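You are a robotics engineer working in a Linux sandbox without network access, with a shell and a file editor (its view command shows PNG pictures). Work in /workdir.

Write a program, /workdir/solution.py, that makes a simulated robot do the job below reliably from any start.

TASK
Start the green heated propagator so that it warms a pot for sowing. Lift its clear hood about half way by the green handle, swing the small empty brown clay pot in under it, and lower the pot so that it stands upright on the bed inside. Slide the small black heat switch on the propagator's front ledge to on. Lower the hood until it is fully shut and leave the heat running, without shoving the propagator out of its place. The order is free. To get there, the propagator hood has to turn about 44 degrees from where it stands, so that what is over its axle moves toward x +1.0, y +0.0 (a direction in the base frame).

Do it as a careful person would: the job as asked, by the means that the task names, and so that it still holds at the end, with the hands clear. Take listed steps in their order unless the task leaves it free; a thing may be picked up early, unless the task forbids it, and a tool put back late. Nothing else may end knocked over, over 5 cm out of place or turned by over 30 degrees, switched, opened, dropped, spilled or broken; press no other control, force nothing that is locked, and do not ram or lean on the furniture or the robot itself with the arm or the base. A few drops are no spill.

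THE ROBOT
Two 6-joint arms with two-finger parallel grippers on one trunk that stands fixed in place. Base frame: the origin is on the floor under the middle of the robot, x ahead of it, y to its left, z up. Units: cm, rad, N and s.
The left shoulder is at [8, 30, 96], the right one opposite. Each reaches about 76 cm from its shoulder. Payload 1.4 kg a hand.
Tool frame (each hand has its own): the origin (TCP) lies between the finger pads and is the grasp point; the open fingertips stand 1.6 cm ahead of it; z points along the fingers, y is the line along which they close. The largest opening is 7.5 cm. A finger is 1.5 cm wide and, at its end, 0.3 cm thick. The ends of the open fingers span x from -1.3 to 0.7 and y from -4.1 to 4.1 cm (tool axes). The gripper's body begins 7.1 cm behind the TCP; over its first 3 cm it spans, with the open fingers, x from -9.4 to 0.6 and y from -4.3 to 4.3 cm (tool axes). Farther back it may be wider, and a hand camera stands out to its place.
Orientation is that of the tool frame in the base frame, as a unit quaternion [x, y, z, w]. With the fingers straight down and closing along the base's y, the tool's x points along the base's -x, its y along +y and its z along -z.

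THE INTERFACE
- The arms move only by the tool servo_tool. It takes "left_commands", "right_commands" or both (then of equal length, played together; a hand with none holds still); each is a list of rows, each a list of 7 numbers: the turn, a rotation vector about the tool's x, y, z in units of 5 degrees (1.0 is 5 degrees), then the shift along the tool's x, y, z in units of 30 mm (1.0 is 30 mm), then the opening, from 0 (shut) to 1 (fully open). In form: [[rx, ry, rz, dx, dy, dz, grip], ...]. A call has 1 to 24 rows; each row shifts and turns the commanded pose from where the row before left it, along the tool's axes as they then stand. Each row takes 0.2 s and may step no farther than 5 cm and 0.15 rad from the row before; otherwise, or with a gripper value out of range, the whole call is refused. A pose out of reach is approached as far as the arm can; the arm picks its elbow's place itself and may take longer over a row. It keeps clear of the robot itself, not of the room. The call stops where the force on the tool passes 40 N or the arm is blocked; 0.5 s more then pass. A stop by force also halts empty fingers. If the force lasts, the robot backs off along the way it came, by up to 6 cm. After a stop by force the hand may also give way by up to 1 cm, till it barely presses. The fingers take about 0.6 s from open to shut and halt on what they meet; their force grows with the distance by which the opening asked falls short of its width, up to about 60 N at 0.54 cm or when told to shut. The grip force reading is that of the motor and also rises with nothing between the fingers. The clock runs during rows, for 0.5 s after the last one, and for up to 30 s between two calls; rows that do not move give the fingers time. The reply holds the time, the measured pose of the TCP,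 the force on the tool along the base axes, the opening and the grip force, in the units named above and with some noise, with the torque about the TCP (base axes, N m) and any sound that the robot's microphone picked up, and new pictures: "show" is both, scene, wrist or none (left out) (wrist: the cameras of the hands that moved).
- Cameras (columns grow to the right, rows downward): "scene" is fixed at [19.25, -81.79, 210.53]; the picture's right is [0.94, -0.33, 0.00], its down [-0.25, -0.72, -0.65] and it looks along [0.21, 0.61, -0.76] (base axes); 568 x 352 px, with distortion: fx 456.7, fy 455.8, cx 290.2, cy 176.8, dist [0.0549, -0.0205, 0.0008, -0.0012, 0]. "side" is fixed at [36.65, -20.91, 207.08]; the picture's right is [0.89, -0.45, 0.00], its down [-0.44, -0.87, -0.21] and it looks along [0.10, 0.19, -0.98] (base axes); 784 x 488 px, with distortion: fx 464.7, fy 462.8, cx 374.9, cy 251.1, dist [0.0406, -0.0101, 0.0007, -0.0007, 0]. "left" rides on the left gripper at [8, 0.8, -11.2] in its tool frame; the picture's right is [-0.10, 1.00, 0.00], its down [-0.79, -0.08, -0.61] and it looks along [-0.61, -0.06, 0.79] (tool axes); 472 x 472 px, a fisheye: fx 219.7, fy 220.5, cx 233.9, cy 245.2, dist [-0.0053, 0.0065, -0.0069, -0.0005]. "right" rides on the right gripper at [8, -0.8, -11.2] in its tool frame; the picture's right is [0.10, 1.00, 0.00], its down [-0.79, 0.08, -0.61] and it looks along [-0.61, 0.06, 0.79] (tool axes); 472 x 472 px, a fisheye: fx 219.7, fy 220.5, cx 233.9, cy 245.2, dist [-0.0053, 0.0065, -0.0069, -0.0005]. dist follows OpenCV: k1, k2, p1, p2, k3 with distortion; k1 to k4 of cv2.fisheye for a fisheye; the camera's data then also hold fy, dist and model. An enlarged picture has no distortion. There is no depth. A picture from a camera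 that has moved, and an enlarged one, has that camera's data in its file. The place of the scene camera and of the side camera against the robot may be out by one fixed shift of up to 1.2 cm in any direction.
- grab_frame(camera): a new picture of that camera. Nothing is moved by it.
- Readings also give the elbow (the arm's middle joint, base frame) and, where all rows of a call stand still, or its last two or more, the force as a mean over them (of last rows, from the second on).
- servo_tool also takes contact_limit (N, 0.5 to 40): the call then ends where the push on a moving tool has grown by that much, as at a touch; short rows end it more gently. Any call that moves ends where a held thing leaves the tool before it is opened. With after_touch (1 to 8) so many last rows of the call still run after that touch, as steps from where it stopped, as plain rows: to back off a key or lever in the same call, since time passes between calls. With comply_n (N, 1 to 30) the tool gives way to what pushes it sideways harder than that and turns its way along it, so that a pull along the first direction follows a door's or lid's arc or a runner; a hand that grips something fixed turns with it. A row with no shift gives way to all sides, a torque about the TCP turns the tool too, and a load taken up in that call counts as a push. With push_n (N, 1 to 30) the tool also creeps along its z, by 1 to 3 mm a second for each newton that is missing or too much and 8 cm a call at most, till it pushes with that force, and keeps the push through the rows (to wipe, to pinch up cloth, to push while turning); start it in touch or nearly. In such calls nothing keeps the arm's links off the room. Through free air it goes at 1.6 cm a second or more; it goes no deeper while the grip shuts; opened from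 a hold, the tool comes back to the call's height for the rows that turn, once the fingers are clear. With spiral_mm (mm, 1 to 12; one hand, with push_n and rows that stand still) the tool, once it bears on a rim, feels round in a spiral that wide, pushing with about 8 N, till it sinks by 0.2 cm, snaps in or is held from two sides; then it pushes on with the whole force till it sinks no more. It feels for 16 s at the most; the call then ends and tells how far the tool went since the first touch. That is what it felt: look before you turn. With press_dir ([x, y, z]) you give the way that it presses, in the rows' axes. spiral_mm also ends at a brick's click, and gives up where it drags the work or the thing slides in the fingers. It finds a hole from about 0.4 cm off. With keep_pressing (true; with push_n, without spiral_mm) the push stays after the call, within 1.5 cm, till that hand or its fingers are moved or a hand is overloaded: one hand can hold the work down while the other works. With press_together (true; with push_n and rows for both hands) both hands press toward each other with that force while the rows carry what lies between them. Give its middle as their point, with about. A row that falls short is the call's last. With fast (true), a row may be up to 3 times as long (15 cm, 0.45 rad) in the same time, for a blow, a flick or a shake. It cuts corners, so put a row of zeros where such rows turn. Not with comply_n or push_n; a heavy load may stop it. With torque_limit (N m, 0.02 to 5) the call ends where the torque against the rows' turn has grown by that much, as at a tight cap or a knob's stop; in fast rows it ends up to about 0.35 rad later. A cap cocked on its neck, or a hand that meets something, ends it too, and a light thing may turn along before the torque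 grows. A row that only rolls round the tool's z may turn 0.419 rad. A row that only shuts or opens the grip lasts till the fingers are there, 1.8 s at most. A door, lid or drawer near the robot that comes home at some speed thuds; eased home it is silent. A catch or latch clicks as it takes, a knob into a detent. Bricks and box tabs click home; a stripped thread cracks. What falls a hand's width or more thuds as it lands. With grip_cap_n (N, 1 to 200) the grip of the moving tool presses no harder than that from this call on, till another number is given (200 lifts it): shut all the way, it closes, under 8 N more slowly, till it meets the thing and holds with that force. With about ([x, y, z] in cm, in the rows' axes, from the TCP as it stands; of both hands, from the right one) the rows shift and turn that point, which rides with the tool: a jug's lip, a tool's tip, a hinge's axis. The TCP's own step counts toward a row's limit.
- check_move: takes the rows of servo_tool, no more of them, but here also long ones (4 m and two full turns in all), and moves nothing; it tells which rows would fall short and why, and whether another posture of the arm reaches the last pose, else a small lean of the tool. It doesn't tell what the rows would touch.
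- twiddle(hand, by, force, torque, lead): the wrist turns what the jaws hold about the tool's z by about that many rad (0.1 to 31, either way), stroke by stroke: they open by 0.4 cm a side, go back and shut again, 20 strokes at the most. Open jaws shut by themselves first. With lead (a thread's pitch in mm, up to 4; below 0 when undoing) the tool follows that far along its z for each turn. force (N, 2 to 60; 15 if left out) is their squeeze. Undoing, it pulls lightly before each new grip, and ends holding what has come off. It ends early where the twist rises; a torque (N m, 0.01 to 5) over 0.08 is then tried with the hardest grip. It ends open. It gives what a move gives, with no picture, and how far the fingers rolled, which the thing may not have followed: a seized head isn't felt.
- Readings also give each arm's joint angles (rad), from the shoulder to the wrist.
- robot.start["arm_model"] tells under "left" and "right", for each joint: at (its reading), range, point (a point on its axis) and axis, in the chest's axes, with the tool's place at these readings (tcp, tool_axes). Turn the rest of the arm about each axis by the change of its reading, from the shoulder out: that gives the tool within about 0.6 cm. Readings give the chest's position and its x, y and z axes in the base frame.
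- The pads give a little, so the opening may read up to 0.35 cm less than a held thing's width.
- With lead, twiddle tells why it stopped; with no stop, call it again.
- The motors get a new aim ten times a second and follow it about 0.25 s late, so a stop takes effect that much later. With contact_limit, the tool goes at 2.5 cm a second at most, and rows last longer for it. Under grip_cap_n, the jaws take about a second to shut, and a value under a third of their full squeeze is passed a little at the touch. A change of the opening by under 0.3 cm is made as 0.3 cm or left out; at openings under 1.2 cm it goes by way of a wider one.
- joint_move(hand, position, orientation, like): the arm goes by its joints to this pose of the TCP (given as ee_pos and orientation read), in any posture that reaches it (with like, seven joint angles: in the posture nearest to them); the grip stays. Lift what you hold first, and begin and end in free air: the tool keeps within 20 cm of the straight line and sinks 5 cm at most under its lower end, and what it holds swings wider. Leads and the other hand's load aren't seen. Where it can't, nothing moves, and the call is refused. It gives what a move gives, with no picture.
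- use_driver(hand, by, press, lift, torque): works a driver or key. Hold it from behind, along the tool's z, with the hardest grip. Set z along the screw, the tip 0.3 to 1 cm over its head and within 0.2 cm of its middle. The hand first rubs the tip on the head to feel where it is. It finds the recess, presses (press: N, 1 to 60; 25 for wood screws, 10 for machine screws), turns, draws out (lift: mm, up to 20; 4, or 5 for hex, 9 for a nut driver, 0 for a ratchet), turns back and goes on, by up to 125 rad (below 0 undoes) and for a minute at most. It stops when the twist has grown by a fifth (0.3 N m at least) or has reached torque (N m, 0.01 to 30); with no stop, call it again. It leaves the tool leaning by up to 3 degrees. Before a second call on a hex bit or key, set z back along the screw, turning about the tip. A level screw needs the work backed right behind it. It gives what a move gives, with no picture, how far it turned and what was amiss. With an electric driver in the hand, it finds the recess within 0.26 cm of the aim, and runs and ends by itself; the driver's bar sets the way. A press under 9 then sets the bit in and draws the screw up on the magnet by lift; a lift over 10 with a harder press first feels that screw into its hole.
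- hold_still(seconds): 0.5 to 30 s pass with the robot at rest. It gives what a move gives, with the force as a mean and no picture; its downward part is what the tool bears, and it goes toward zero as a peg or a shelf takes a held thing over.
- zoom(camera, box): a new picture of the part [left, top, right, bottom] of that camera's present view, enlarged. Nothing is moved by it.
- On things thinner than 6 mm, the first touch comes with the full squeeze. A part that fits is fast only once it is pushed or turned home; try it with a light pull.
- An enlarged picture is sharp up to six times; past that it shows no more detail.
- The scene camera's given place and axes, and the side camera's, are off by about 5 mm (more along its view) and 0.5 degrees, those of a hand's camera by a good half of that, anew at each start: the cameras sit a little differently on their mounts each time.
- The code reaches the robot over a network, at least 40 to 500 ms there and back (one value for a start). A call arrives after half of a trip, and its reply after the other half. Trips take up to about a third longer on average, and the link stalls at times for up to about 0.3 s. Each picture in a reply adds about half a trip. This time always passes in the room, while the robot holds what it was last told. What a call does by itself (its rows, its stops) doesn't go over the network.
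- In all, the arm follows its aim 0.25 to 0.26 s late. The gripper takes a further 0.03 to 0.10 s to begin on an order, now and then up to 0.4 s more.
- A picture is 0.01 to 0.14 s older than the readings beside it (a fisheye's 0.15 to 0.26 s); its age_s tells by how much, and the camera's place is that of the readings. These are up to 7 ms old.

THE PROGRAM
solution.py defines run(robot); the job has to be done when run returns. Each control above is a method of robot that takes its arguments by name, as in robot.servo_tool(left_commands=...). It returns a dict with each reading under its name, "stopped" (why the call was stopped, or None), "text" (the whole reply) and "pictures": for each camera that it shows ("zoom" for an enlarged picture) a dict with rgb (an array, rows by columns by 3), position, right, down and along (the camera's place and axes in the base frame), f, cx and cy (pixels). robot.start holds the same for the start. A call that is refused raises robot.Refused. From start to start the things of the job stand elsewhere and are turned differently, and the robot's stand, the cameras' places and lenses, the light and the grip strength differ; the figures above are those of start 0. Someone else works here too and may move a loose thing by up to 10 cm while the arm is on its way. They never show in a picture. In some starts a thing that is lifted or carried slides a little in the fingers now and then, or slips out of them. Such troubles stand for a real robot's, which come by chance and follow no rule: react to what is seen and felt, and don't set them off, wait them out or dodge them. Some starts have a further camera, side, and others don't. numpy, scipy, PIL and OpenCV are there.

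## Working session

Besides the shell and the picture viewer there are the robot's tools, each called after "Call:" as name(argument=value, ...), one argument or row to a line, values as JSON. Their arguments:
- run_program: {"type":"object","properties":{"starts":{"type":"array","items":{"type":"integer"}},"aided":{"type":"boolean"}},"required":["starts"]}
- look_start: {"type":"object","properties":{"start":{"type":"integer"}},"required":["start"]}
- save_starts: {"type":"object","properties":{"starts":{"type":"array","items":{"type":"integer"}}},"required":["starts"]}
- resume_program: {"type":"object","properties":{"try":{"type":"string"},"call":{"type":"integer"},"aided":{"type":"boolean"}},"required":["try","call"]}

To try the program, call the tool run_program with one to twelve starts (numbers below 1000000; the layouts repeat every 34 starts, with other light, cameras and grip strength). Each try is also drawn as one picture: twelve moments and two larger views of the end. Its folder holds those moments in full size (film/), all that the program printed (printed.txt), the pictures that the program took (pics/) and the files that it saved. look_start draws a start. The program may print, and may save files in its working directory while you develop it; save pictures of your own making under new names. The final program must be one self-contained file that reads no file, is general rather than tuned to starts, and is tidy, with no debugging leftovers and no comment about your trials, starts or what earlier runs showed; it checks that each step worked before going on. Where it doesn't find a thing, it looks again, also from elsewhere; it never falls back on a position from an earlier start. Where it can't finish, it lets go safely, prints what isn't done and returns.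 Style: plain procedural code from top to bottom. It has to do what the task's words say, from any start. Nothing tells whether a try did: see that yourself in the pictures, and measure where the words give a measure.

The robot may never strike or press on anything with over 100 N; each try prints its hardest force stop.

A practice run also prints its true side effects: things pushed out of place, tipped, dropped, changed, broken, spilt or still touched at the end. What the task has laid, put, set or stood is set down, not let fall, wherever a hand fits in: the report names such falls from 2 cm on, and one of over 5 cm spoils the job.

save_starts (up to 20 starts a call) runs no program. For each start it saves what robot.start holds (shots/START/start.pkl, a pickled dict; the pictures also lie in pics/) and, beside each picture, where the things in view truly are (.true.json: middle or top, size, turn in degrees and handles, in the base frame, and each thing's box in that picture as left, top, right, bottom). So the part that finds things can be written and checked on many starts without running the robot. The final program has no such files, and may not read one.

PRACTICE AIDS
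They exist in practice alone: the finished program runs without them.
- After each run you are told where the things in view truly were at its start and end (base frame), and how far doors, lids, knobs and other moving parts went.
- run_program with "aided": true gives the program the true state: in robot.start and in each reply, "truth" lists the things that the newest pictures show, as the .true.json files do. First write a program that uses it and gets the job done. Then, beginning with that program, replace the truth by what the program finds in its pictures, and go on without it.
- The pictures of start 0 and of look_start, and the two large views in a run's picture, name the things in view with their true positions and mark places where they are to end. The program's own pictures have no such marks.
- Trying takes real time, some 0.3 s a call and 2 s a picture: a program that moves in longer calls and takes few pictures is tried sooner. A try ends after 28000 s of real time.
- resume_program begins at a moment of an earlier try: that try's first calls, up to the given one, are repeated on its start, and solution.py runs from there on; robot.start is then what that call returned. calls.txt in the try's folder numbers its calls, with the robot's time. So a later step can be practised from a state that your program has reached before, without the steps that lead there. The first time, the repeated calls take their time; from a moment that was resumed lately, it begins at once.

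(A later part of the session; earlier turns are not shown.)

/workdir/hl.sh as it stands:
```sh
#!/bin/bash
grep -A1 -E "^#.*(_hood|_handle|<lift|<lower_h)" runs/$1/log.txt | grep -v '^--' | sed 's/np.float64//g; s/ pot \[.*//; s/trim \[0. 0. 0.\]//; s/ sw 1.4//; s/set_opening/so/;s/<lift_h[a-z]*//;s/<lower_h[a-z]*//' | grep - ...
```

```bash
cd /workdir && ./hl.sh 015_start41; wc -l src/*.py; cat build.sh
```

```text
#29 t=45 l travel<take_handle<do_job at [ 45.2   22.33 100.99] lag [ 0.05 -0.12  0.26]  F=[-1  0  1] w=4.0 gf=0.1   
   sight prop [57.7  22.59 86.53] [ 2.7 -1.7 -1.8] 0.81
#31 t=48 l settle<take_handle<do_job at [ 49.93  22.14 100.26] lag [-0.14 -0.03 -0.03]  F=[-6  1  3] w=4.0 gf=0.0   
   sight prop [57.33 23.5  86.64] [ 3.5 -1.7 -0.7] 0.84
#33 t=50 l settle<take_handle<do_job at [ 53.43  22.68 100.57] lag [-0.27 -0.02  0.06]  F=[-6  2  3] w=4.0 gf=0.0   
#34 t=52 l settle<take_handle<do_job at [ 53.75  22.67 100.52] lag [-0.23 -0.05  0.06] trim [ 0.3  0.  -0.1] F=[-4  1  1] w=4.0 gf=0.0   
#35 t=54 l so<take_handle<do_job at [ 53.9   22.62 101.38] lag [-0.08 -0.1   0.92] trim [ 0.3  0.  -0.1] F=[-4  0  1] w=0.85 gf=15.6   
#36 t=56 l swing_hood<do_job at [ 54.42  22.53 101.99] lag [-0.37  0.04 -2.21] trim [ 0.3  0.  -0.1] F=[-5  0 -4] w=0.85 gf=14.9   
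#37 t=58 l swing_hood<do_job at [ 55.52  22.51 105.84] lag [-0.18  0.2  -2.75] trim [0.3 0.  1.5] F=[-2  1 -6] w=0.85 gf=15.0   
#38 t=60 l swing_hood<do_job at [ 56.93  22.49 109.28] lag [ 0.08  0.36 -2.88] trim [0.3 0.  2.4] F=[ 0 -1 -4] w=0.85 gf=14.8   
#39 t=62 l swing_hood<do_job at [ 58.16  22.3  111.71] lag [-0.07  0.35 -3.4 ] trim [0.3 0.  2.7] F=[-3  1 -5] w=0.85 gf=14.3   
#40 t=64 l swing_hood<do_job at [ 59.77  22.3  114.39] lag [-0.05  0.51 -3.67] trim [0.3 0.  3.2] F=[-2  1 -6] w=0.85 gf=14.1   
#41 t=66 l swing_hood<do_job at [ 61.76  22.29 117.07] lag [ 0.13  0.67 -3.64] trim [0.3 0.  3.5] F=[ 0  1 -4] w=0.85 gf=15.2   
#42 t=68 l swing_hood<do_job at [ 63.76  22.3  119.27] lag [ 0.13  0.83 -3.69] trim [0.3 0.  3.6] F=[-3  3 -6] w=0.85 gf=14.8   
#43 t=69 l swing_hood<do_job at [ 66.07  22.32 121.36] lag [ 0.26  1.   -3.64] trim [0.3 0.  3.7] F=[-6  3 -7] w=0.85 gf=14.7   
#44 t=71 l swing_hood<do_job at [ 68.67  22.29 123.33] lag [ 0.52  1.1  -3.44] trim [0.3 0.  3.6] F=[-6  2 -7] w=0.85 gf=14.4   
#46 t=74 r travel<move_pot<do_job at [ 36.   -28.93 109.63] lag [ 0.    0.07 -0.37]  F=[ 1  0 -2] w=7.5 gf=0.1   
#92 t=142 l swing_hood<do_job at [ 67.44  22.3  122.53] lag [ 0.95  1.02 -2.86] trim [0.3 0.  3.5] F=[9 0 1] w=0.85 gf=14.9   
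#93 t=144 l swing_hood<do_job at [ 65.19  22.31 120.64] lag [ 0.82  0.89 -2.48] trim [0.3 0.  3.1] F=[6 0 0] w=0.85 gf=14.7   
#94 t=146 l swing_hood<do_job at [ 63.08  22.29 118.57] lag [ 0.67  0.73 -2.15] trim [0.3 0.  2.7] F=[8 0 0] w=0.85 gf=14.4   
#95 t=148 l swing_hood<do_job at [ 61.24  22.3  116.41] lag [ 0.63  0.59 -1.82] trim [0.3 0.  2.3] F=[6 0 0] w=0.85 gf=14.1   
#96 t=150 l swing_hood<do_job at [ 59.59  22.28 114.08] lag [ 0.59  0.41 -1.53] trim [0.3 0.  2. ] F=[ 6  0 -1] w=0.84 gf=14.4   
#97 t=152 l swing_hood<do_job at [ 58.03  22.3  111.51] lag [ 0.44  0.27 -1.38] trim [0.3 0.  1.7] F=[ 5 -1 -1] w=0.84 gf=14.0   
#98 t=154 l swing_hood<do_job at [ 56.81  22.32 109.09] lag [ 0.44  0.12 -1.09] trim [0.3 0.  1.5] F=[ 6 -1 -1] w=0.84 gf=13.7   
#99 t=156 l swing_hood<do_job at [ 55.69  22.32 106.64] lag [ 0.33 -0.05 -0.68] trim [0.3 0.  1.2] F=[ 5 -1  1] w=0.84 gf=14.0   
#100 t=158 l swing_hood<do_job at [ 54.85  22.33 104.08] lag [ 0.27 -0.21 -0.19] trim [0.3 0.  0.8] F=[2 0 1] w=0.84 gf=13.9   
#101 t=160 l swing_hood<do_job at [ 54.61  22.33 103.22] lag [ 0.18 -0.25 -0.  ] trim [0.3 0.  0.4] F=[2 0 2] w=0.84 gf=13.5   
#102 t=162 l swing_hood<do_job at [ 54.29  22.38 101.71] lag [ 0.14 -0.28  0.11] trim [0.3 0.  0.1] F=[0 0 1] w=0.84 gf=13.9   
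#103 t=165 l swing_hood<do_job at [ 54.24  22.39 101.4 ] lag [ 0.32 -0.36  1.32] trim [ 0.3  0.  -0. ] F=[ 3 -1  4] w=0.83 gf=13.7   
#104 t=168 l swing_hood<do_job at [ 54.24  22.41 101.4 ] lag [ 0.49 -0.43  3.6 ] trim [ 0.3  0.  -0.9] F=[3 1 6] w=0.83 gf=13.6   
#106 t=170 l travel<relax<release_handle<d at [ 54.24  22.36 101.56] lag [ 0.   -0.05  0.16]  F=[ 2  0 -2] w=0.83 gf=14.0   
#107 t=172 l so<release_handle<do at [ 54.24  22.37 101.6 ] lag [ 0.   -0.04  0.2 ]  F=[ 1 -1  0] w=3.53 gf=0.0   
#108 t=174 l release_handle<do_job at [ 46.14  22.75 101.54] lag [0.22 0.01 0.1 ]  F=[ 2 -1 -4] w=3.53 gf=0.1   
#109 t=176 l travel<find_hood<do_job at [ 45.27  22.54 100.84] lag [0.12 0.09 0.11]  F=[ 3 -1 -2] w=4.03 gf=0.0   
   sight prop [57.88 23.24 86.58] [ 3.2 -1.7 -1. ] 0.72
#111 t=178 l travel<take_handle<do_job at [ 45.22  22.58 101.43] lag [-0.14  0.16 -0.32]  F=[ 0  0 -3] w=4.03 gf=0.2   
   sight prop [58.05 23.56 86.46] [ 3.5 -1.9 -0.5] 0.8
#113 t=181 l settle<take_handle<do_job at [ 50.27  22.61 101.2 ] lag [-0.29 -0.1  -0.01]  F=[-3  0  2] w=4.03 gf=0.1   
   sight prop [57.6  23.62 86.47] [ 3.5 -1.9 -0.5] 0.82
#115 t=183 l settle<take_handle<do_job at [ 53.78  22.76 101.57] lag [-0.32  0.03  0.21]  F=[-3  1  0] w=4.03 gf=0.0   
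#116 t=185 l settle<take_handle<do_job at [ 54.04  22.67 101.43] lag [-0.37 -0.04  0.29] trim [ 0.3 -0.  -0.2] F=[-3  1  2] w=4.03 gf=0.0   
#117 t=187 l so<take_handle<do_jo at [ 54.09  22.64 101.4 ] lag [-0.32 -0.07  0.26] trim [ 0.3 -0.  -0.2] F=[-4  0  1] w=0.85 gf=11.2   
#118 t=189 l swing_hood<do_job at [ 54.12  22.64 101.39] lag [-0.08 -0.15  1.54] trim [ 0.3 -0.  -0.2] F=[-3  1  4] w=0.85 gf=11.2   
#119 t=192 l swing_hood<do_job at [ 54.12  22.64 101.37] lag [ 0.09 -0.23  3.79] trim [ 0.3 -0.  -1.1] F=[-5 -1  7] w=0.85 gf=11.3   
#120 t=195 l swing_hood<do_job at [ 54.08  22.56 101.41] lag [ 0.17 -0.39  7.04] trim [ 0.3 -0.  -3. ] F=[-1  0  9] w=0.85 gf=15.9   
#122 t=199 l travel<relax<release_handle<d at [ 54.03  22.49 101.72] lag [-0.05 -0.07  0.31]  F=[ 0  0 -2] w=0.85 gf=16.0   
#123 t=200 l so<release_handle<do at [ 54.04  22.52 101.72] lag [-0.04 -0.04  0.31]  F=[ 2  0 -1] w=3.56 gf=0.1   
#124 t=203 l release_handle<do_job at [ 46.27  22.71 101.65] lag [ 0.1  -0.08  0.21]  F=[ 3  0 -2] w=3.56 gf=0.0   
#125 t=204 l travel<find_hood<do_job at [ 45.21  22.54 100.88] lag [0.06 0.09 0.15]  F=[ 2 -1 -4] w=4.05 gf=0.0   
   sight prop [56.57 23.25 87.5 ] [ 3.2 -0.2 -1.1] 0.83
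   83 src/1_head.py
  252 src/2_vision.py
  141 src/3_motion.py
   46 src/4_task.py
   85 src/5_hood.py
  201 src/6_pot.py
   41 src/7_run.py
   50 src/9_debug.py
  899 total
#!/bin/bash
cd /workdir
if [ "$1" = final ]; then cat src/[1-8]_*.py | grep -v '#D$' > solution.py; else cat src/[1-9]_*.py > solution.py; fi
cat src/[1-8]_*.py | grep -v '#D$' > vv.py
python -c "import solution" && wc -l solution.py
```

```bash
cd /workdir && cat src/1_head.py src/2_vision.py
```

```text
"""Switch the propagator on, lift its hood, stand the clay pot on its bed and shut the hood.

The arms' readings are a centimetre and some degrees off, so every target is measured with the
camera of the hand that is to reach it: a shape model is fitted to the thing's outline, which
gives the thing's frame in that hand's own readings. Lengths are in cm; frames are 4x4 matrices.
"""
import re

import cv2
import numpy as np
from numpy.linalg import inv, norm
from scipy import ndimage
from scipy.spatial.transform import Rotation

# The propagator's frame: on the bench under the middle of the tray's front wall, x to the rear.
TRAY_DEPTH, TRAY_HALF_WIDTH, TRAY_HEIGHT, TRAY_WALL, BED_HEIGHT = 30.0, 21.0, 7.5, 1.2, 2.8
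LEDGE_DEPTH, LEDGE_HALF_WIDTH, LEDGE_HEIGHT = 4.0, 11.05, 5.0
HINGE = np.array([30.4, 0.0, 7.6])
HANDLE = np.array([-3.2, 0.0, 14.0])
LAMP = np.array([-2.0, -1.0, 5.1])
SWITCH = np.array([-2.0, -5.5, 5.9])
SWITCH_HALF_WIDTH, SWITCH_TRAVEL = 0.8, 1.4

# The pot's frame: in the middle of its foot, z toward its mouth.
POT_FOOT, POT_RIM, POT_HEIGHT = 3.0, 3.75, 7.0

# Corners of the end of the fully open +y finger, in the tool frame; the first two are its tip.
FINGER_END = np.array([[0.5, 3.82, 1.6], [0.5, 4.0, 1.6], [0.5, 4.55, -0.6],
                       [-0.4, 3.75, 1.3], [-2.3, 3.75, -0.6]])
FINGERTIP = np.array([0.5, 0.0, 1.6])
FULL_OPENING = 7.5
UP = np.array([0.0, 0.0, 1.0])
RIGHT_SHOULDER = np.array([6.0, -30.0])

HOOD_OPEN = 46.0


class Unfinished(Exception):
    """A step of the job could not be done."""


# ---------------------------------------------------------------- geometry

def unit(vectors):
    return vectors / norm(vectors, axis=-1, keepdims=True)


def frame(position=(0, 0, 0), axes=np.eye(3)):
    result = np.eye(4)
    result[:3, :3], result[:3, 3] = axes, position
    return result


def apply(pose, points):
    return np.asarray(points, float) @ pose[:3, :3].T + pose[:3, 3]


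def turn(vector):
    return Rotation.from_rotvec(vector).as_matrix()


def rotvec(axes):
    return Rotation.from_matrix(axes).as_rotvec()


def euler(order, *degrees):
    return Rotation.from_euler(order, degrees, degrees=True).as_matrix().reshape(3, 3)


def tool_axes(heading, dip, roll=0.0, lean=0.0):
    """Fingers along a heading and `dip` degrees below level, the camera under them."""
    return euler("ZX", heading, lean) @ euler("YZ", 90 + dip, roll)


def tilt(pose):
    return np.degrees(np.arccos(np.clip(pose[2, 2], -1, 1)))


def hood_turn(degrees):
    """What opening the hood does to its points, in the propagator's frame."""
    return frame(HINGE, euler("y", degrees)) @ frame(-HINGE)


# ---------------------------------------------------------------- shapes (signed distances)

def rounded(a, b, radius):
    """The overlap of two shapes, with the edge between them rounded."""
    a, b = a + radius, b + radius
    return np.hypot(np.maximum(a, 0), np.maximum(b, 0)) + np.minimum(np.maximum(a, b), 0) - radius


def base_distance(points):
    x, y, z = np.moveaxis(points, -1, 0)
    tray = rounded(np.maximum(-x, x - TRAY_DEPTH), abs(y) - TRAY_HALF_WIDTH, 1.0)
    ledge = rounded(abs(x) - LEDGE_DEPTH, abs(y) - LEDGE_HALF_WIDTH, 0.6)
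    return np.minimum(rounded(tray, np.maximum(-z, z - TRAY_HEIGHT), 0.4),
                      rounded(ledge, np.maximum(-z, z - LEDGE_HEIGHT), 0.6))


def handle_distance(points):
    x, y, z = np.moveaxis(points - HANDLE, -1, 0)
    return np.maximum(np.hypot(rounded(-x, abs(y) - 4.5, 0.9), z) - 0.48, x + HANDLE[0])


def pot_distance(points):
    x, y, z = np.moveaxis(points, -1, 0)
    wall = np.hypot(x, y) - POT_FOOT - (POT_RIM - POT_FOOT) * z / POT_HEIGHT
    return np.maximum(wall, np.maximum(-z, z - POT_HEIGHT))


BASE = {"distance": base_distance, "middle": np.array([13.0, 0.0, 4.0]), "radius": 28.0}
BAR = {"distance": handle_distance, "middle": HANDLE, "radius": 7.0}
POT = {"distance": pot_distance, "middle": UP * POT_HEIGHT / 2, "radius": 6.0}


def base_with_handle(angle):
    back = inv(hood_turn(angle))
    return {**BASE, "distance": lambda points: np.minimum(base_distance(points),
                                                          handle_distance(apply(back, points)))}


# ---------------------------------------------------------------- pictures

def camera_frame(pic):
    return frame(pic["position"], np.column_stack([pic["right"], pic["down"], pic["along"]]))


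def lens(pic):
    matrix = np.array([[pic["f"], 0, pic["cx"]], [0, pic.get("fy", pic["f"]), pic["cy"]], [0, 0, 1.0]])
    model = cv2.fisheye if pic.get("model") == "fisheye" else cv2
    return model, matrix, np.array(pic.get("dist", np.zeros(5)), float)


def project(pic, points):
    model, matrix, dist = lens(pic)
    local = apply(inv(camera_frame(pic)), np.atleast_2d(points))
    local[:, 2] = np.maximum(local[:, 2], 1e-3)
    return model.projectPoints(local[:, None], np.zeros(3), np.zeros(3), matrix, dist)[0][:, 0]


def rays(pic, pixels):
    model, matrix, dist = lens(pic)
    flat = model.undistortPoints(np.array(pixels, float).reshape(-1, 1, 2), matrix, dist)[:, 0]
    return unit(np.column_stack([flat, np.ones(len(flat))]) @ camera_frame(pic)[:3, :3].T)


def sample(image, pixels):
    return ndimage.map_coordinates(np.float32(image), [pixels[..., 1], pixels[..., 0]], order=1)


def channels(pic):
    return np.moveaxis(cv2.GaussianBlur(np.float32(pic["rgb"]), (0, 0), 0.7), -1, 0)


def green(pic):
    """The propagator's colour: a mask, and a picture that rises from it to its background."""
    r, g, b = channels(pic)
    dark = r < 0.62 * np.percentile(r, 85)
    plain = ndimage.binary_opening(dark & (g > 1.08 * r + 4) & (g > 1.03 * b + 3))
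    shaded = dark & (g > 0.98 * r - 1) & (g > b + 4)
    return ndimage.binary_dilation(plain, iterations=15, mask=ndimage.binary_erosion(shaded)), r


def clay(pic):
    """The pot's colour: a mask, and a picture that rises from it to its background."""
    r, g, b = channels(pic)
    return (r - g > 0.36 * r + 4) & (r - g > 1.5 * (g - b)), 1.4 * g - r


def blobs(mask, least):
    """The mask's connected parts, the largest first."""
    labels, _ = ndimage.label(ndimage.binary_opening(mask))
    sizes = np.bincount(labels.ravel())[1:]
    return [labels == k + 1 for k in np.argsort(-sizes) if sizes[k] >= least]


def outline(mask, rising):
    """Sub-pixel points of the mask's border, where there is a clear step to the background."""
    mask = ndimage.binary_fill_holes(ndimage.binary_opening(mask))
    v, u = np.nonzero(mask & ~ndimage.binary_erosion(mask, border_value=1))
    dv, du = np.gradient(cv2.GaussianBlur(np.float32(mask), (0, 0), 1.5))
    outward = -unit(np.column_stack([du[v, u], dv[v, u]]) + 1e-9)
    lines = np.column_stack([u, v])[:, None] + np.arange(-3, 4.01, 0.25)[:, None] * outward[:, None]
    profile = sample(rising, lines)
    slope = np.gradient(profile, axis=1)
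    weight = np.maximum(slope - 0.5 * slope.max(axis=1, keepdims=True), 1e-9)
    points = (lines * weight[..., None]).sum(axis=1) / weight.sum(axis=1)[:, None]
    points = points[profile[:, -3:].mean(axis=1) - profile[:, 2:8].mean(axis=1) > 30]
    return points[::len(points) // 450 + 1]


def graze(shape, pose, pic, pixels):
    """For each pixel's ray: the angle by which it misses the shape (below 0 inside), the local
    point where it does so, its range there and its local direction."""
    eye, way = apply(inv(pose), pic["position"]), rays(pic, pixels) @ pose[:3, :3]
    reach = way @ (shape["middle"] - eye)
    for span, count in ((shape["radius"], 61), (shape["radius"] / 30, 13)):
        steps = np.maximum(reach[:, None] + np.linspace(-span, span, count), 2.0)
        misses = shape["distance"](eye + steps[..., None] * way[:, None]) / steps
        reach = steps[np.arange(len(way)), misses.argmin(axis=1)]
    return misses.min(axis=1), eye + reach[:, None] * way, reach, way


def fit(shape, pic, pixels, guess, shift=3.0, twist=0.1):
    """Move the shape from a guess, good to about `shift` cm and `twist` rad, onto an outline."""
    slack = np.repeat([shift, twist], 3)
    pose = guess
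    for scale in np.r_[np.geomspace(0.08, 0.004, 16), 0.004, 0.004]:
        miss, points, reach, way = graze(shape, pose, pic, pixels)
        normal = np.column_stack([shape["distance"](points + step) - shape["distance"](points - step)
                                  for step in 0.05 * np.eye(3)])
        normal = unit(normal - way * (normal * way).sum(axis=1, keepdims=True) + 1e-9)
        weight = 1 / (1 + (miss / scale) ** 2) / (3 * scale)
        slopes = np.column_stack([normal, np.cross(points, normal)]) * (weight / reach)[:, None]
        back = inv(pose) @ guess
        wanted = np.r_[miss * weight, np.r_[back[:3, 3], rotvec(back[:3, :3])] / slack]
        change = np.linalg.lstsq(np.vstack([slopes, np.diag(1 / slack)]), wanted, rcond=None)[0]
        pose = pose @ frame(change[:3], turn(change[3:]))
    return pose


def agreement(shape, pose, pic, pixels, mask):
    """From 0 to 1: how well the nearby outline lies on the shape, and the colour fills it."""
    miss = abs(graze(shape, pose, pic, pixels)[0])
    on_outline = (miss < 0.006).sum() / ((miss < 0.1).sum() + 8)
    brightest = pic["rgb"].max(axis=2)
    v, u = np.nonzero((mask | (brightest > 0.45 * np.percentile(brightest, 85)))[::6, ::6])
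    grid = 6 * np.column_stack([u, v])
    u, v = grid[graze(shape, pose, pic, grid)[0] < 0].T
    return on_outline * mask[v, u].sum() / (len(u) + 1)


def see_propagator(pic, guess, shift=3.0, twist=0.1, shape=BASE):
    """The propagator's frame near a guess, and how well it agrees with the picture."""
    mask, rising = green(pic)
    hidden = ndimage.binary_dilation(clay(pic)[0], iterations=3)
    pixels = outline(mask, rising)
    pixels = pixels[sample(hidden, pixels) < 0.5]
    if len(pixels) < 40:
        return guess, 0.0
    pose = fit(shape, pic, pixels, guess, shift, twist)
    return pose, agreement(shape, pose, pic, pixels, mask | hidden) * (tilt(pose) < 12)


def search_propagator(pic):
    """The best frame for the propagator anywhere in the picture, and its agreement."""
    best, best_score = None, 0.0
    for blob in blobs(green(pic)[0], 800)[:2]:
        way = rays(pic, ndimage.center_of_mass(blob)[::-1])[0]
        for heading in (0, -25, 25):
            for distance in (42, 32, 55):
                guess = frame(pic["position"] + distance * way, euler("z", heading)) @ frame([-6, 0, -5])
                pose, score = see_propagator(pic, guess, 15.0, 0.3)
                if score > best_score:
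                    best, best_score = pose, score
                if best_score > 0.7:
                    return best, best_score
    return best, best_score


def see_hood(pic, propagator):
    """The hood's angle that puts the handle on its outline, or None."""
    pixels = outline(*green(pic))
    pixels = pixels[graze(BASE, propagator, pic, pixels)[0] > 0.01]
    if len(pixels) < 20:
        return None
    angles = np.arange(-2, 65, 0.25)
    hits = [np.exp(-(graze(BAR, propagator @ hood_turn(angle), pic, pixels)[0] / 0.008) ** 2).sum()
            for angle in angles]
    dlog('   hood hits', max(hits), angles[np.argmax(hits)])  #D
    return angles[np.argmax(hits)] if max(hits) > 20 else None


def see_pot(pic, guess, shift=3.0, twist=0.1, blob=None):
    """The pot's frame near a guess, and how well it agrees with the picture."""
    mask, rising = clay(pic)
    pixels = outline(mask if blob is None else blob, rising)
    if len(pixels) < 25:
        return guess, 0.0
    pose = fit(POT, pic, pixels, guess, shift, twist)
    return pose, agreement(POT, pose, pic, pixels, mask)


def search_pot(pic, bench):
    """The best frame for a pot that stands on the bench, and its agreement."""
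    best, best_score = None, 0.0
    for blob in blobs(clay(pic)[0], 200)[:4]:
        way = rays(pic, ndimage.center_of_mass(blob)[::-1])[0]
        middle = pic["position"] + way * pic["f"] * np.sqrt(55.0 / blob.sum())
        pose, score = see_pot(pic, frame(middle - POT["middle"]), 5.0, 0.1, blob)
        if score > best_score and tilt(pose) < 15 and abs(pose[2, 3] - bench) < 7:
            best, best_score = pose, score
    return best, best_score


def see_switch(pic, propagator):
    """How far the black knob has slid toward on (None if unseen), and whether the lamp is lit."""
    r, g, _ = channels(pic)
    slides = np.arange(-2.0, 3.5, 0.05)
    track = project(pic, apply(propagator, SWITCH - slides[:, None] * [0, 1, 0]))
    greenness = sample((g - r) / (g + r + 10), track)
    black = slides[greenness < 0.5 * np.percentile(greenness, 75)]
    lamp, beside = project(pic, apply(propagator, [LAMP, LAMP + [0, 2.5, 0]]))
    glow = ndimage.maximum_filter(np.minimum(r, g), size=int(norm(lamp - beside) / 2) | 1)
    lit = sample(glow, lamp[None])[0] > sample(g, beside[None])[0] + 60
    return (np.median(black) if 20 < len(black) < 60 else None), lit


def see_fingertip(pic, tool, side):
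    """The pixel of a fully open finger's tip, and how well its end matches there."""
    corners = project(pic, apply(tool, FINGER_END * [1, side, 1]))
    tip = corners[:2].mean(axis=0)
    middle, scale, half, reach = tip + [0, 5], 4, 11, 18
    pattern = np.full((2 * half * scale + 1,) * 2, 255, np.uint8)
    cv2.fillConvexPoly(pattern, cv2.convexHull(np.int32(np.round((corners - middle + half) * scale))), 0)
    pattern = np.float32(cv2.GaussianBlur(pattern, (0, 0), 0.8 * scale))
    steps = np.arange(-(half + reach) * scale, (half + reach) * scale + 1) / scale
    patch = sample(pic["rgb"].max(axis=2), np.dstack(np.meshgrid(steps, steps)) + middle)
    _, score, _, at = cv2.minMaxLoc(cv2.matchTemplate(patch, pattern, cv2.TM_CCOEFF_NORMED))
    return tip + np.array(at) / scale - reach, score


def see_mount(pic, tool):
    """How far a hand's camera sits from its given place (tool axes), told by the fingertips."""
    matrix, vector, scores = np.zeros((3, 3)), np.zeros(3), []
    for side in (-1, 1):
        pixel, score = see_fingertip(pic, tool, side)
        way = rays(pic, pixel)[0]
        across = np.eye(3) - np.outer(way, way)
        matrix += across
        vector += across @ (apply(tool, FINGER_END[:2].mean(axis=0) * [1, side, 1]) - pic["position"])
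        scores.append(score)
    return np.linalg.solve(matrix, vector) @ tool[:3, :3], min(scores)
```

```bash
cd /workdir && cat src/3_motion.py src/4_task.py src/5_hood.py
```

```text
# ---------------------------------------------------------------- moving and looking

def take_readings(hand, reply):
    side = hand["side"]
    axes = Rotation.from_quat(reply[side + "_orientation"]).as_matrix()
    hand["pose"] = frame(reply[side + "_ee_pos"], axes)
    hand["width"], hand["squeeze"] = reply[side + "_grip_width"], reply[side + "_gripper_force"]


def new_hand(robot, side):
    """A hand's state. Its aim is the commanded pose; its trim makes up for the joints' friction."""
    hand = {"robot": robot, "side": side, "opening": FULL_OPENING, "trim": np.zeros(3),
            "mount": np.zeros(3), "mount_score": 0.8}
    take_readings(hand, robot.start)
    hand["aim"] = hand["pose"]
    return hand


def row(start, end, opening):
    step = inv(start) @ end
    return np.r_[np.degrees(rotvec(step[:3, :3])) / 5, step[:3, 3] / 3, opening / FULL_OPENING].tolist()


def between(start, end, stride):
    """Poses along the straight way, at most `stride` cm apart, without the first."""
    shift, twist = (end - start)[:3, 3], rotvec(end[:3, :3] @ start[:3, :3].T)
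    count = int(max(norm(shift), 25 * norm(twist)) / stride) + 1
    return [frame(start[:3, 3] + part * shift, turn(part * twist) @ start[:3, :3])
            for part in np.arange(1, count + 1) / count]


def move(hand, *goals, opening=None, stride=3.0, **options):
    """Go through the goals and come to rest. Tells whether nothing stopped the hand."""
    hand["opening"] = hand["opening"] if opening is None else opening
    path = [hand["aim"]]
    for goal in goals:
        path += between(path[-1], frame(hand["trim"]) @ goal, stride)
    rows = [row(start, end, hand["opening"]) for start, end in zip(path, path[1:] + path[-1:])]
    hand["aim"] = path[-1]
    for first in range(0, len(rows), 24):
        reply = hand["robot"].servo_tool(**{hand["side"] + "_commands": rows[first:first + 24]}, **options)
        take_readings(hand, reply)
        dmove(hand, reply)  #D
        if reply["stopped"]:
            break
        if "out of reach" in reply["text"]:
            last = path[min(first + 24, len(path) - 1)]
            hand["aim"] = frame((hand["pose"] - last)[:3, 3] * [1, 1, 0]) @ last
            return False
    astray = hand["opening"] > 3 and norm((hand["pose"] - hand["aim"])[:3, 3]) > 1.8
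    if reply["stopped"] or astray:
        dlog('RESYNC', astray)  #D
        hand["aim"], hand["trim"] = hand["pose"], np.zeros(3)
        return False
    return True


def travel(hand, *goals, **options):
    """A long move, for which the trim of the last place no longer holds."""
    hand["trim"] = np.zeros(3)
    return move(hand, *goals, **options)


def relax(hand):
    """Stop pressing on whatever the hand touches."""
    travel(hand, hand["pose"], stride=1.0)


def settle(hand, goal, tolerance=0.2, stride=1.5):
    """Go to the goal and trim the aim until the readings agree with it."""
    for _ in range(5):
        unhindered = move(hand, goal, stride=stride)
        error = (goal - hand["pose"])[:3, 3]
        if not unhindered or norm(error) < tolerance or norm(hand["trim"] + error) > 2.5:
            break
        hand["trim"] = hand["trim"] + error
    return norm(error) < 3 * tolerance


def set_opening(hand, opening, **options):
    """Work the fingers with the hand at rest."""
    here = frame(-hand["trim"]) @ hand["aim"]
    move(hand, here, here, here, opening=opening, **options)


def count_reachable(hand, goals):
    """How many of the goals, taken in turn, the arm can reach before one falls short."""
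    rows = [row(start, end, hand["opening"]) for start, end in zip([hand["aim"]] + goals, goals)]
    reply = hand["robot"].check_move(**{hand["side"] + "_commands": rows})
    short = re.search(r"fall short: row (\d+)", reply["text"])
    dlog('   check', reply["text"][:150])  #D
    return int(short[1]) - 1 if short else len(goals)


def look(hand):
    """A picture from the hand's camera, with the camera's place set right by the fingertips."""
    pic = dict(hand["robot"].grab_frame(camera=hand["side"])["pictures"][hand["side"]])
    if hand["width"] > FULL_OPENING - 0.1:
        mount, score = see_mount(pic, hand["pose"])
        dlog('   mount', mount, score)  #D
        if score > hand["mount_score"] and norm(mount) < 1.5:
            hand["mount"], hand["mount_score"] = mount, score
    pic["position"] = pic["position"] + hand["pose"][:3, :3] @ hand["mount"]
    dpic(hand, pic)  #D
    return pic


def lookouts(hand):
    """Poses over the bench's near edge from which a hand can search, in the order to try them."""
    outward = 1 if hand["side"] == "left" else -1
    return [frame([x, y * outward, z], tool_axes(heading * outward, dip)) for x, y, z, heading, dip in
            ((36, 29, 110, 0, 60), (36, 20, 114, -15, 60), (36, 42, 114, 15, 60), (42, 29, 116, 0, 50))]


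def find_propagator(hand):
    for lookout in lookouts(hand):
        travel(hand, lookout)
        propagator, score = search_propagator(look(hand))
        dpose('search prop', propagator, score)  #D
        if score > 0.45:
            return propagator
    raise Unfinished("the propagator was not found")


def sight_propagator(hand, guess, shape=BASE):
    """Measure the propagator anew from here, else from farther back. Gives its frame and the picture."""
    for _ in range(3):
        pic = look(hand)
        best, best_score = see_propagator(pic, guess, 2.0, 0.1, shape)
        for offset in (0, -3, 3):
            if best_score < 0.7:
                other, score = see_propagator(pic, best @ frame([0, offset, 0]), 8.0, 0.1, shape)
                if score > best_score + 0.03:
                    best, best_score = other, score
        dpose('sight prop', best, best_score)  #D
        if best_score > 0.4:
            return best, pic
        travel(hand, frame([-2.5, 0, 1]) @ hand["aim"], stride=1.0)
    raise Unfinished("the propagator was lost from sight")


# ---------------------------------------------------------------- the switch

def heat_is_on(hand, propagator):
    travel(hand, propagator @ frame([-12, -3, 15], tool_axes(0, 45)), opening=FULL_OPENING)
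    propagator, pic = sight_propagator(hand, propagator)
    slide, lit = see_switch(pic, propagator)
    dlog('   switch', slide, lit)  #D
    return lit and (slide is None or slide > SWITCH_TRAVEL - 0.3)


def pinch_pose(tip, roll):
    """The tool's pose that puts the open left fingertip at `tip`, from the switch's middle."""
    return frame(SWITCH + tip, tool_axes(0, 21, roll)) @ frame([-0.5, -FULL_OPENING / 2, -1.6])


def slide_switch(hand, propagator):
    """Squeeze the knob toward the ledge's end, since a plain push would shove the propagator."""
    before = pinch_pose([-6.0, 1.7, 1.5], 0)
    travel(hand, propagator @ before)
    for tip in ([-2.2, 1.7, 0.5], [0.0, 1.7, 0.1]):
        propagator, _ = sight_propagator(hand, propagator)
        settle(hand, propagator @ pinch_pose(tip, 0), 0.3)
    propagator, _ = sight_propagator(hand, propagator)
    settle(hand, propagator @ pinch_pose([0.0, SWITCH_HALF_WIDTH + 0.15, -0.1], 0))
    dtips(hand, propagator)  #D
    astride = propagator @ pinch_pose([0.0, SWITCH_HALF_WIDTH - 0.2, -1.1], 14)
    move(hand, propagator @ pinch_pose([0.0, SWITCH_HALF_WIDTH - 0.4, -0.1], 0), astride, stride=1.0)
    dtips(hand, sight_propagator(hand, propagator)[0])  #D
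    for _ in range(3):
        if move(hand, astride, astride, astride, astride, opening=4.6, grip_cap_n=35):
            break
    dtips(hand, sight_propagator(hand, propagator)[0])  #D
    relax(hand)
    set_opening(hand, 6.8, grip_cap_n=200)
    move(hand, frame(UP * 1.5) @ hand["pose"], propagator @ before, stride=1.5)


def switch_on(hand, propagator):
    for _ in range(3):
        if heat_is_on(hand, propagator):
            return
        slide_switch(hand, propagator)
    if not heat_is_on(hand, propagator):
        raise Unfinished("the heat switch did not slide to on")


# ---------------------------------------------------------------- the hood

def handle_pose(angle, back=0.0):
    """Fingers over and under the handle of the hood that stands at `angle`."""
    return frame(apply(hood_turn(angle), HANDLE) + [-back, 0, 0], tool_axes(0, 4, 90))


def hood_angle(hand, propagator):
    """The hood's angle, told by the hand at its handle."""
    x, _, z = apply(inv(propagator), hand["pose"][:3, 3]) - HINGE
    return np.degrees(np.arctan2(z, -x) - np.arctan2((HANDLE - HINGE)[2], (HINGE - HANDLE)[0]))


def find_hood(hand, propagator):
    """The hood's angle, as the free hand sees it from the handle's height."""
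    angle = 0.0
    for _ in range(4):
        travel(hand, propagator @ handle_pose(angle, 8 + angle / 8), opening=4.0)
        seen, pic = sight_propagator(hand, propagator, base_with_handle(angle))
        expected, angle = angle, see_hood(pic, seen)
        if angle is None:
            angle = (expected + 20) % 60
        elif abs(angle - expected) < 5:
            return angle
    raise Unfinished("the hood's handle was not found")


def take_handle(hand, propagator, angle):
    """Grip the handle lightly. Gives the propagator's frame as measured from there."""
    travel(hand, propagator @ handle_pose(angle, 8), opening=4.0)
    for back in (4, 0):
        propagator, _ = sight_propagator(hand, propagator, base_with_handle(angle))
        settle(hand, propagator @ handle_pose(angle, back), 0.25 + back / 4)
    set_opening(hand, 0.7)
    return propagator


def release_handle(hand, propagator):
    relax(hand)
    set_opening(hand, 3.5)
    move(hand, propagator @ handle_pose(hood_angle(hand, propagator), 8), stride=1.2)


def swing_hood(hand, propagator, end, stride):
    """Lead the handle along its arc. Tells whether it followed all the way.
    The wrist gives up and down, and the arm would drag the propagator if that were not trimmed."""
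    start = hood_angle(hand, propagator)
    for angle in np.linspace(start, end, int(abs(end - start) / min(5, 8 * stride)) + 2)[1:]:
        goal = propagator @ handle_pose(angle)
        move(hand, goal, stride=stride)
        if hand["squeeze"] < 3 or abs(hood_angle(hand, propagator) - angle) > 8:
            return False
        hand["trim"][2] = np.clip(hand["trim"][2] + 0.7 * (goal - hand["pose"])[2, 3], -4, 6)
    return True


def lift_hood(hand, propagator):
    """Lift the hood half way and keep hold of it. Gives the propagator's frame for that hold."""
    angle = 0.0
    for _ in range(3):
        seen = take_handle(hand, propagator, angle)
        if swing_hood(hand, seen, HOOD_OPEN, 1.0):
            look(hand)  #D
            return seen
        release_handle(hand, seen)
        angle = find_hood(hand, propagator)
    raise Unfinished("the hood did not come up")


def lower_hood(hand, propagator, seen):
    """Lead the handle down, ease the hood home, let go and see that it is shut."""
    angle = None
    for attempt in range(3):
        if angle is not None:
            seen = take_handle(hand, propagator, angle)
        if hood_angle(hand, seen) < 6 or swing_hood(hand, seen, 5, 1.0):
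            swing_hood(hand, seen, -3 - 2 * attempt, 0.3)
        look(hand)  #D
        release_handle(hand, seen)
        angle = find_hood(hand, propagator)
        if angle < 0.9:
            return
    raise Unfinished("the hood did not shut")
```

```bash
cd /workdir && cat src/6_pot.py src/7_run.py src/9_debug.py
```

```text
# ---------------------------------------------------------------- the pot

def bearing(pose):
    """The heading from the right shoulder to a frame, in degrees."""
    x, y = pose[:2, 3] - RIGHT_SHOULDER
    return np.degrees(np.arctan2(y, x))


def outward(pose, swivel=0.0):
    """The frame, turned about its z until its x points away from the right shoulder."""
    left = unit(np.cross(pose[:3, 2], euler("z", bearing(pose) + swivel)[:, 0]))
    return frame(pose[:3, 3], np.column_stack([np.cross(left, pose[:3, 2]), left, pose[:3, 2]]))


def last_in_reach(hand, choices, poses):
    """The last of the choices whose pose the arm reaches with a little to spare, else the first."""
    count = count_reachable(hand, [frame(euler("z", bearing(pose)) @ [1.4, 0, 0]) @ pose for pose in poses])
    dlog('   choice', choices[max(count - 1, 0)], count)  #D
    return choices[max(count - 1, 0)]


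def wall_pose(pot, dip, above=0.0, back=0.0):
    """The tool's pose with one finger in the pot, just clear of its rim, and one to its right."""
    depth = 0.7 + dip / 25
    tip = [depth / np.tan(np.radians(dip)) / 2 - 0.2 - back, -3.15, POT_HEIGHT - depth + above]
    return outward(pot, -8) @ frame(tip, tool_axes(0, dip, lean=6)) @ frame([-0.5, 0, -1.6])


def find_pot(hand, bench):
    best, best_score = None, 0.45
    for lookout in lookouts(hand):
        travel(hand, lookout, opening=FULL_OPENING)
        pot, score = search_pot(look(hand), bench)
        dpose('search pot', pot, score)  #D
        if score > best_score:
            best, best_score = pot, score
        if best_score > 0.75:
            break
    if best is None:
        raise Unfinished("no upright pot was found on the bench")
    return best


def sight_pot(hand, guess):
    """The pot's frame, measured anew near a guess; None where it is not seen there."""
    pot, score = see_pot(look(hand), guess)
    dpose('sight pot', pot, score)  #D
    return pot if score > 0.6 and norm((pot - guess)[:3, 3]) < 4 else None


def holds_pot(hand):
    return hand["opening"] == 0 and hand["width"] > 0.15


def sight_held(hand, held):
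    """The pot's frame in the tool's axes, or None where it is no longer safe in the fingers."""
    pic, best, best_score = look(hand), None, 0.6
    for pitch in (0, -20, 20):
        if holds_pot(hand) and best_score < 0.8:
            pot, score = see_pot(pic, hand["pose"] @ frame(axes=euler("y", pitch)) @ held, 3.0, 0.4)
            dpose('sight held', pot, score)  #D
            if score > best_score and apply(inv(pot) @ hand["pose"], FINGERTIP)[2] < POT_HEIGHT - 0.8:
                best, best_score = inv(hand["pose"]) @ pot, score
    if best is not None: dpose('tool in pot', carry_pose(best, frame([7, -30, 0]), 0, 0) @ frame(axes=euler('y', -90)) - frame([7, -30, 0]) + np.eye(4), hand["width"])  #D
    return best


def pick_pot(hand, pot):
    """Take the pot by its wall. Gives the frame in which it stands, or None."""
    dips = range(20, 41, 4)
    dip = last_in_reach(hand, dips, [wall_pose(pot, dip, 6) for dip in dips])
    travel(hand, wall_pose(pot, dip, 9, 7), opening=3.6)
    for above, tolerance in ((4.0, 0.4), (0.0, 0.25)):
        pot = sight_pot(hand, pot)
        if pot is None:
            return None
        move(hand, wall_pose(pot, dip, 3.5 + 0.6 * above))
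        settle(hand, wall_pose(pot, dip, above), tolerance, 1.0)
    pot = sight_pot(hand, pot)
    if pot is None or norm((wall_pose(pot, dip) - hand["pose"])[:3, 3]) > 1.0:
        return None
    dpose('tool in grasp', inv(wall_pose(pot, dip)) @ hand["pose"], 0)  #D
    set_opening(hand, 1.5)
    set_opening(hand, 0.0)
    return pot if holds_pot(hand) else None


def carry_pose(held, place, lean, swivel):
    """The tool's pose that has the held pot over `place`, leaning back by `lean` degrees."""
    axis = held[:3, 2]
    ahead = unit(np.cross([0, 1, 0], axis))
    squared = frame(held[:3, 3], np.column_stack([ahead, np.cross(axis, ahead), axis]))
    leaning = frame(UP * POT_FOOT * np.sin(np.radians(lean)), euler("y", -lean))
    return outward(place, swivel) @ leaning @ inv(squared)


def carry_to(hand, held, place, swivel, stride):
    """Take the pot to a place, leaning it no more than the arm's reach calls for."""
    leans = range(42, -1, -2)
    lean = last_in_reach(hand, leans, [carry_pose(held, place, lean, swivel) for lean in leans])
    travel(hand, carry_pose(held, place, lean, swivel), stride=stride)


def carry(hand, held, places, swivel, stride):
    """Take the pot from place to place. Gives how it then sits in the fingers, or None."""
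    for place in places:
        carry_to(hand, held, place, swivel, stride)
        held = sight_held(hand, held)
        if held is None or norm((hand["pose"] @ held - place)[:2, 3]) > 3:
            return None
    return held


def at_height(pose, height):
    return frame(UP * (height - pose[2, 3])) @ pose


def bed_spot(inset):
    """A place at the bed's level, `inset` from the tray's front and from its right side."""
    return frame([inset, inset - TRAY_HALF_WIDTH, BED_HEIGHT])


def bring_pot(hand, pot, propagator):
    """Carry the pot to the tray's side, over its wall and down to the bed. Tells whether it is there."""
    low, high = pot[2, 3] + 5.5, pot[2, 3] + TRAY_HEIGHT + 5.0
    beside, corner = propagator @ frame([10, -TRAY_HALF_WIDTH - 10, 0]), propagator @ bed_spot(0)
    way = [at_height(pot, low), at_height(beside, low), at_height(beside, high), at_height(corner, high)]
    held = carry(hand, inv(hand["pose"]) @ pot, way, 0, 1.8)
    if held is None:
        return False
    propagator, _ = sight_propagator(hand, propagator)
    dpot(inv(propagator) @ hand["pose"] @ held)  #D
    insets = (7, 8, 9, 10)
    inset = last_in_reach(hand, insets, [carry_pose(held, propagator @ bed_spot(inset), 14, -12)
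                                         for inset in insets])
    spot = propagator @ bed_spot(inset)
    held = carry(hand, held, [at_height(spot, high)], -12, 1.2)
    if held is None:
        return False
    dpot(inv(propagator) @ hand["pose"] @ held)  #D
    for above in (2.5, 0.0):
        carry_to(hand, held, frame(UP * above) @ spot, -12, 0.5)
        dpot(inv(propagator) @ hand["pose"] @ held)  #D
    return (inv(spot) @ hand["pose"] @ held)[2, 3] < 3.5


def lower_until_it_stands(hand):
    """Lower the aim until the hand stays above it."""
    for _ in range(12):
        height = hand["pose"][2, 3]
        travel(hand, frame(-UP * 0.9) @ hand["aim"], stride=0.35)
        if not holds_pot(hand) or hand["pose"][2, 3] > max(height - 0.25, hand["aim"][2, 3] + 0.3):
            return


def let_go_of_pot(hand):
    if holds_pot(hand):
        lower_until_it_stands(hand)
    relax(hand)
    if hand["opening"] < 1.6:
        set_opening(hand, 1.6)
        set_opening(hand, 3.2)
    clear = frame(UP * 4) @ hand["pose"] @ frame([0, 0, -5.0])
    move(hand, clear, stride=0.8)
    move(hand, clear @ frame([0, 0, -6.0]))


def pot_is_on_bed(hand, propagator):
    for swivel in (0, -15):
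        travel(hand, outward(propagator @ bed_spot(8), swivel) @ frame([-18, 0, 18], tool_axes(0, 38)))
        propagator, pic = sight_propagator(hand, propagator)
        pot, score = see_pot(pic, propagator @ bed_spot(8))
        pot = inv(propagator) @ pot
        dpose('placed', pot, score)  #D
        dpot(pot)  #D
        x, y, z = pot[:3, 3]
        inside = min(x, TRAY_DEPTH - x, TRAY_HALF_WIDTH - abs(y)) > POT_FOOT
        if score > 0.55 and inside and tilt(pot) < 10 and abs(z - BED_HEIGHT) < 1.5:
            return True
    return False


def move_pot(hand, propagator):
    travel(hand, lookouts(hand)[0])
    propagator, _ = sight_propagator(hand, propagator)
    for _ in range(6):
        pot = pick_pot(hand, find_pot(hand, propagator[2, 3]))
        picked_at, brought = hand["pose"], False
        try:
            brought = pot is not None and bring_pot(hand, pot, propagator)
        finally:
            if holds_pot(hand) and not brought:
                travel(hand, at_height(picked_at, hand["pose"][2, 3] + 3), frame(UP) @ picked_at, stride=1.2)
            over_tray = apply(inv(propagator), hand["pose"][:3, 3])[1] > -TRAY_HALF_WIDTH - 6
            let_go_of_pot(hand)
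        if over_tray and pot_is_on_bed(hand, propagator):
            return
        dlog('RETRY')  #D
    raise Unfinished("the pot did not get to the bed")


# ---------------------------------------------------------------- the job

def do_job(left, right, undone):
    """Do the steps, striking each off the list once it is seen to have worked."""
    for hand in (left, right):
        look(hand)
        travel(hand, frame([-5, 0, 1]) @ hand["pose"])
    propagator = find_propagator(left)
    switch_on(left, propagator)
    undone.remove("switch the heat on")
    at_handle = lift_hood(left, propagator)
    try:
        move_pot(right, propagator)
        undone.remove("stand the pot on the bed")
    finally:
        withdraw(right)
        lower_hood(left, propagator, at_handle)
        undone.remove("shut the hood")
    switch_on(left, propagator)
    undone.remove("leave the heat running")


def withdraw(hand):
    if hand["opening"] < 3:
        relax(hand)
        set_opening(hand, 3.5)
        move(hand, hand["pose"] @ frame([0, 0, -6]), stride=1.0)
    travel(hand, lookouts(hand)[0])


def run(robot):
    robot = dstart(robot)  #D
    left, right = new_hand(robot, "left"), new_hand(robot, "right")
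    undone = ["switch the heat on", "stand the pot on the bed", "shut the hood", "leave the heat running"]
    try:
        do_job(left, right, undone)
    except (Unfinished, robot.Refused) as trouble:
        print(f"Stopped, as {trouble}. Not done: {', '.join(undone)}.")
        dlog('STOPPED', trouble)  #D
    withdraw(left)


import pickle, sys
D = {}
def dlog(*a):
    a = [np.round(x, 2) if isinstance(x, (np.ndarray, float)) else x for x in a]
    print(*a, file=D['f'], flush=True)
class Proxy:
    def __init__(s, r): s.r = r; s.start = r.start
    def __getattr__(s, n):
        f = getattr(s.r, n)
        if n == 'Refused' or not callable(f): return f
        def g(**k):
            r = f(**k); D['n'] += 1; D['last'] = r
            for t in r.get('truth', []) or []: D['T'][t['name']] = t
            return r
        return g
def dstart(robot):
    np.set_printoptions(suppress=True, linewidth=200)
    D.update(f=open('log.txt', 'w'), n=0, T={t['name']: t for t in robot.start.get('truth', []) or []}, s='')
    return Proxy(robot)
def dtruth():
    T = D['T']; g = lambda n, k: T.get(n, {}).get(k)
    s = f"hood {g('propagator hood','now')} sw {g('heat switch','now')} prop {g('heated propagator','centre')} {g('heated propagator','yaw')} pot {g('clay pot','centre')} tilt {g('clay pot','tilt')}"
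    if s == D['s'] or not T: return ''
    D['s'] = s; return '\n      TRUE ' + s
def dwho():
    f = sys._getframe(2); names = []
    while f and f.f_code.co_name != 'run': names.append(f.f_code.co_name); f = f.f_back
    return '<'.join(n for n in names if n not in ('move', 'look'))[:40]
def dmove(hand, r):
    h = hand['side']
    extra = [l for l in r['text'].split('\n') if not l.startswith(('left_', 'right_', 'chest', 't:')) and 'joints allow' not in l and 'mean' not in l]
    dlog(f"#{D['n']} t={r['t']:.0f} {h[0]} {dwho()} at", hand['pose'][:3, 3], 'lag', (hand['pose'] - hand['aim'])[:3, 3], 'trim', hand['trim'].round(1), f"F={np.round(r[h+'_force']).astype(int)} w={hand['width']} gf={r[h+'_gripper_force']}", r['stopped'] or '', extra or '', dtruth())
def dpic(hand, pic):
    dlog(f"#{D['n']} pic {hand['side']} {dwho()}", dtruth())
    pickle.dump({'pic': pic, 'pose': hand['pose'], 'width': hand['width'], 'T': dict(D['T']), 'who': dwho()}, open(f"p{D['n']:03d}.pkl", 'wb'))
def dpose(tag, P, score):
    if P is None: dlog('  ', tag, None)
    else: dlog('  ', tag, P[:3, 3], np.degrees(rotvec(P[:3, :3])).round(1), float(score))
def dtips(hand, P):
    w = hand['width'] / 2
    t = apply(inv(P) @ hand['pose'], [[0.5, w, 1.6], [0.5, -w, 1.6]])
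    dlog('   tips', t[0], t[1])
def dpot(local):
    c = apply(local, [0, 0, 3.5]); T = D['T']
    if 'clay pot' in T:
        p = T['heated propagator']; P = frame(p['centre'], euler('z', p['yaw'])) @ frame([-13, 0, -3.7])
        dlog('   POT local', c, 'true-est', apply(inv(P), T['clay pot']['centre']) - c, 'tilt', tilt(local), T['clay pot']['tilt'])
    else: dlog('   POT local', c, 'tilt', tilt(local))
```

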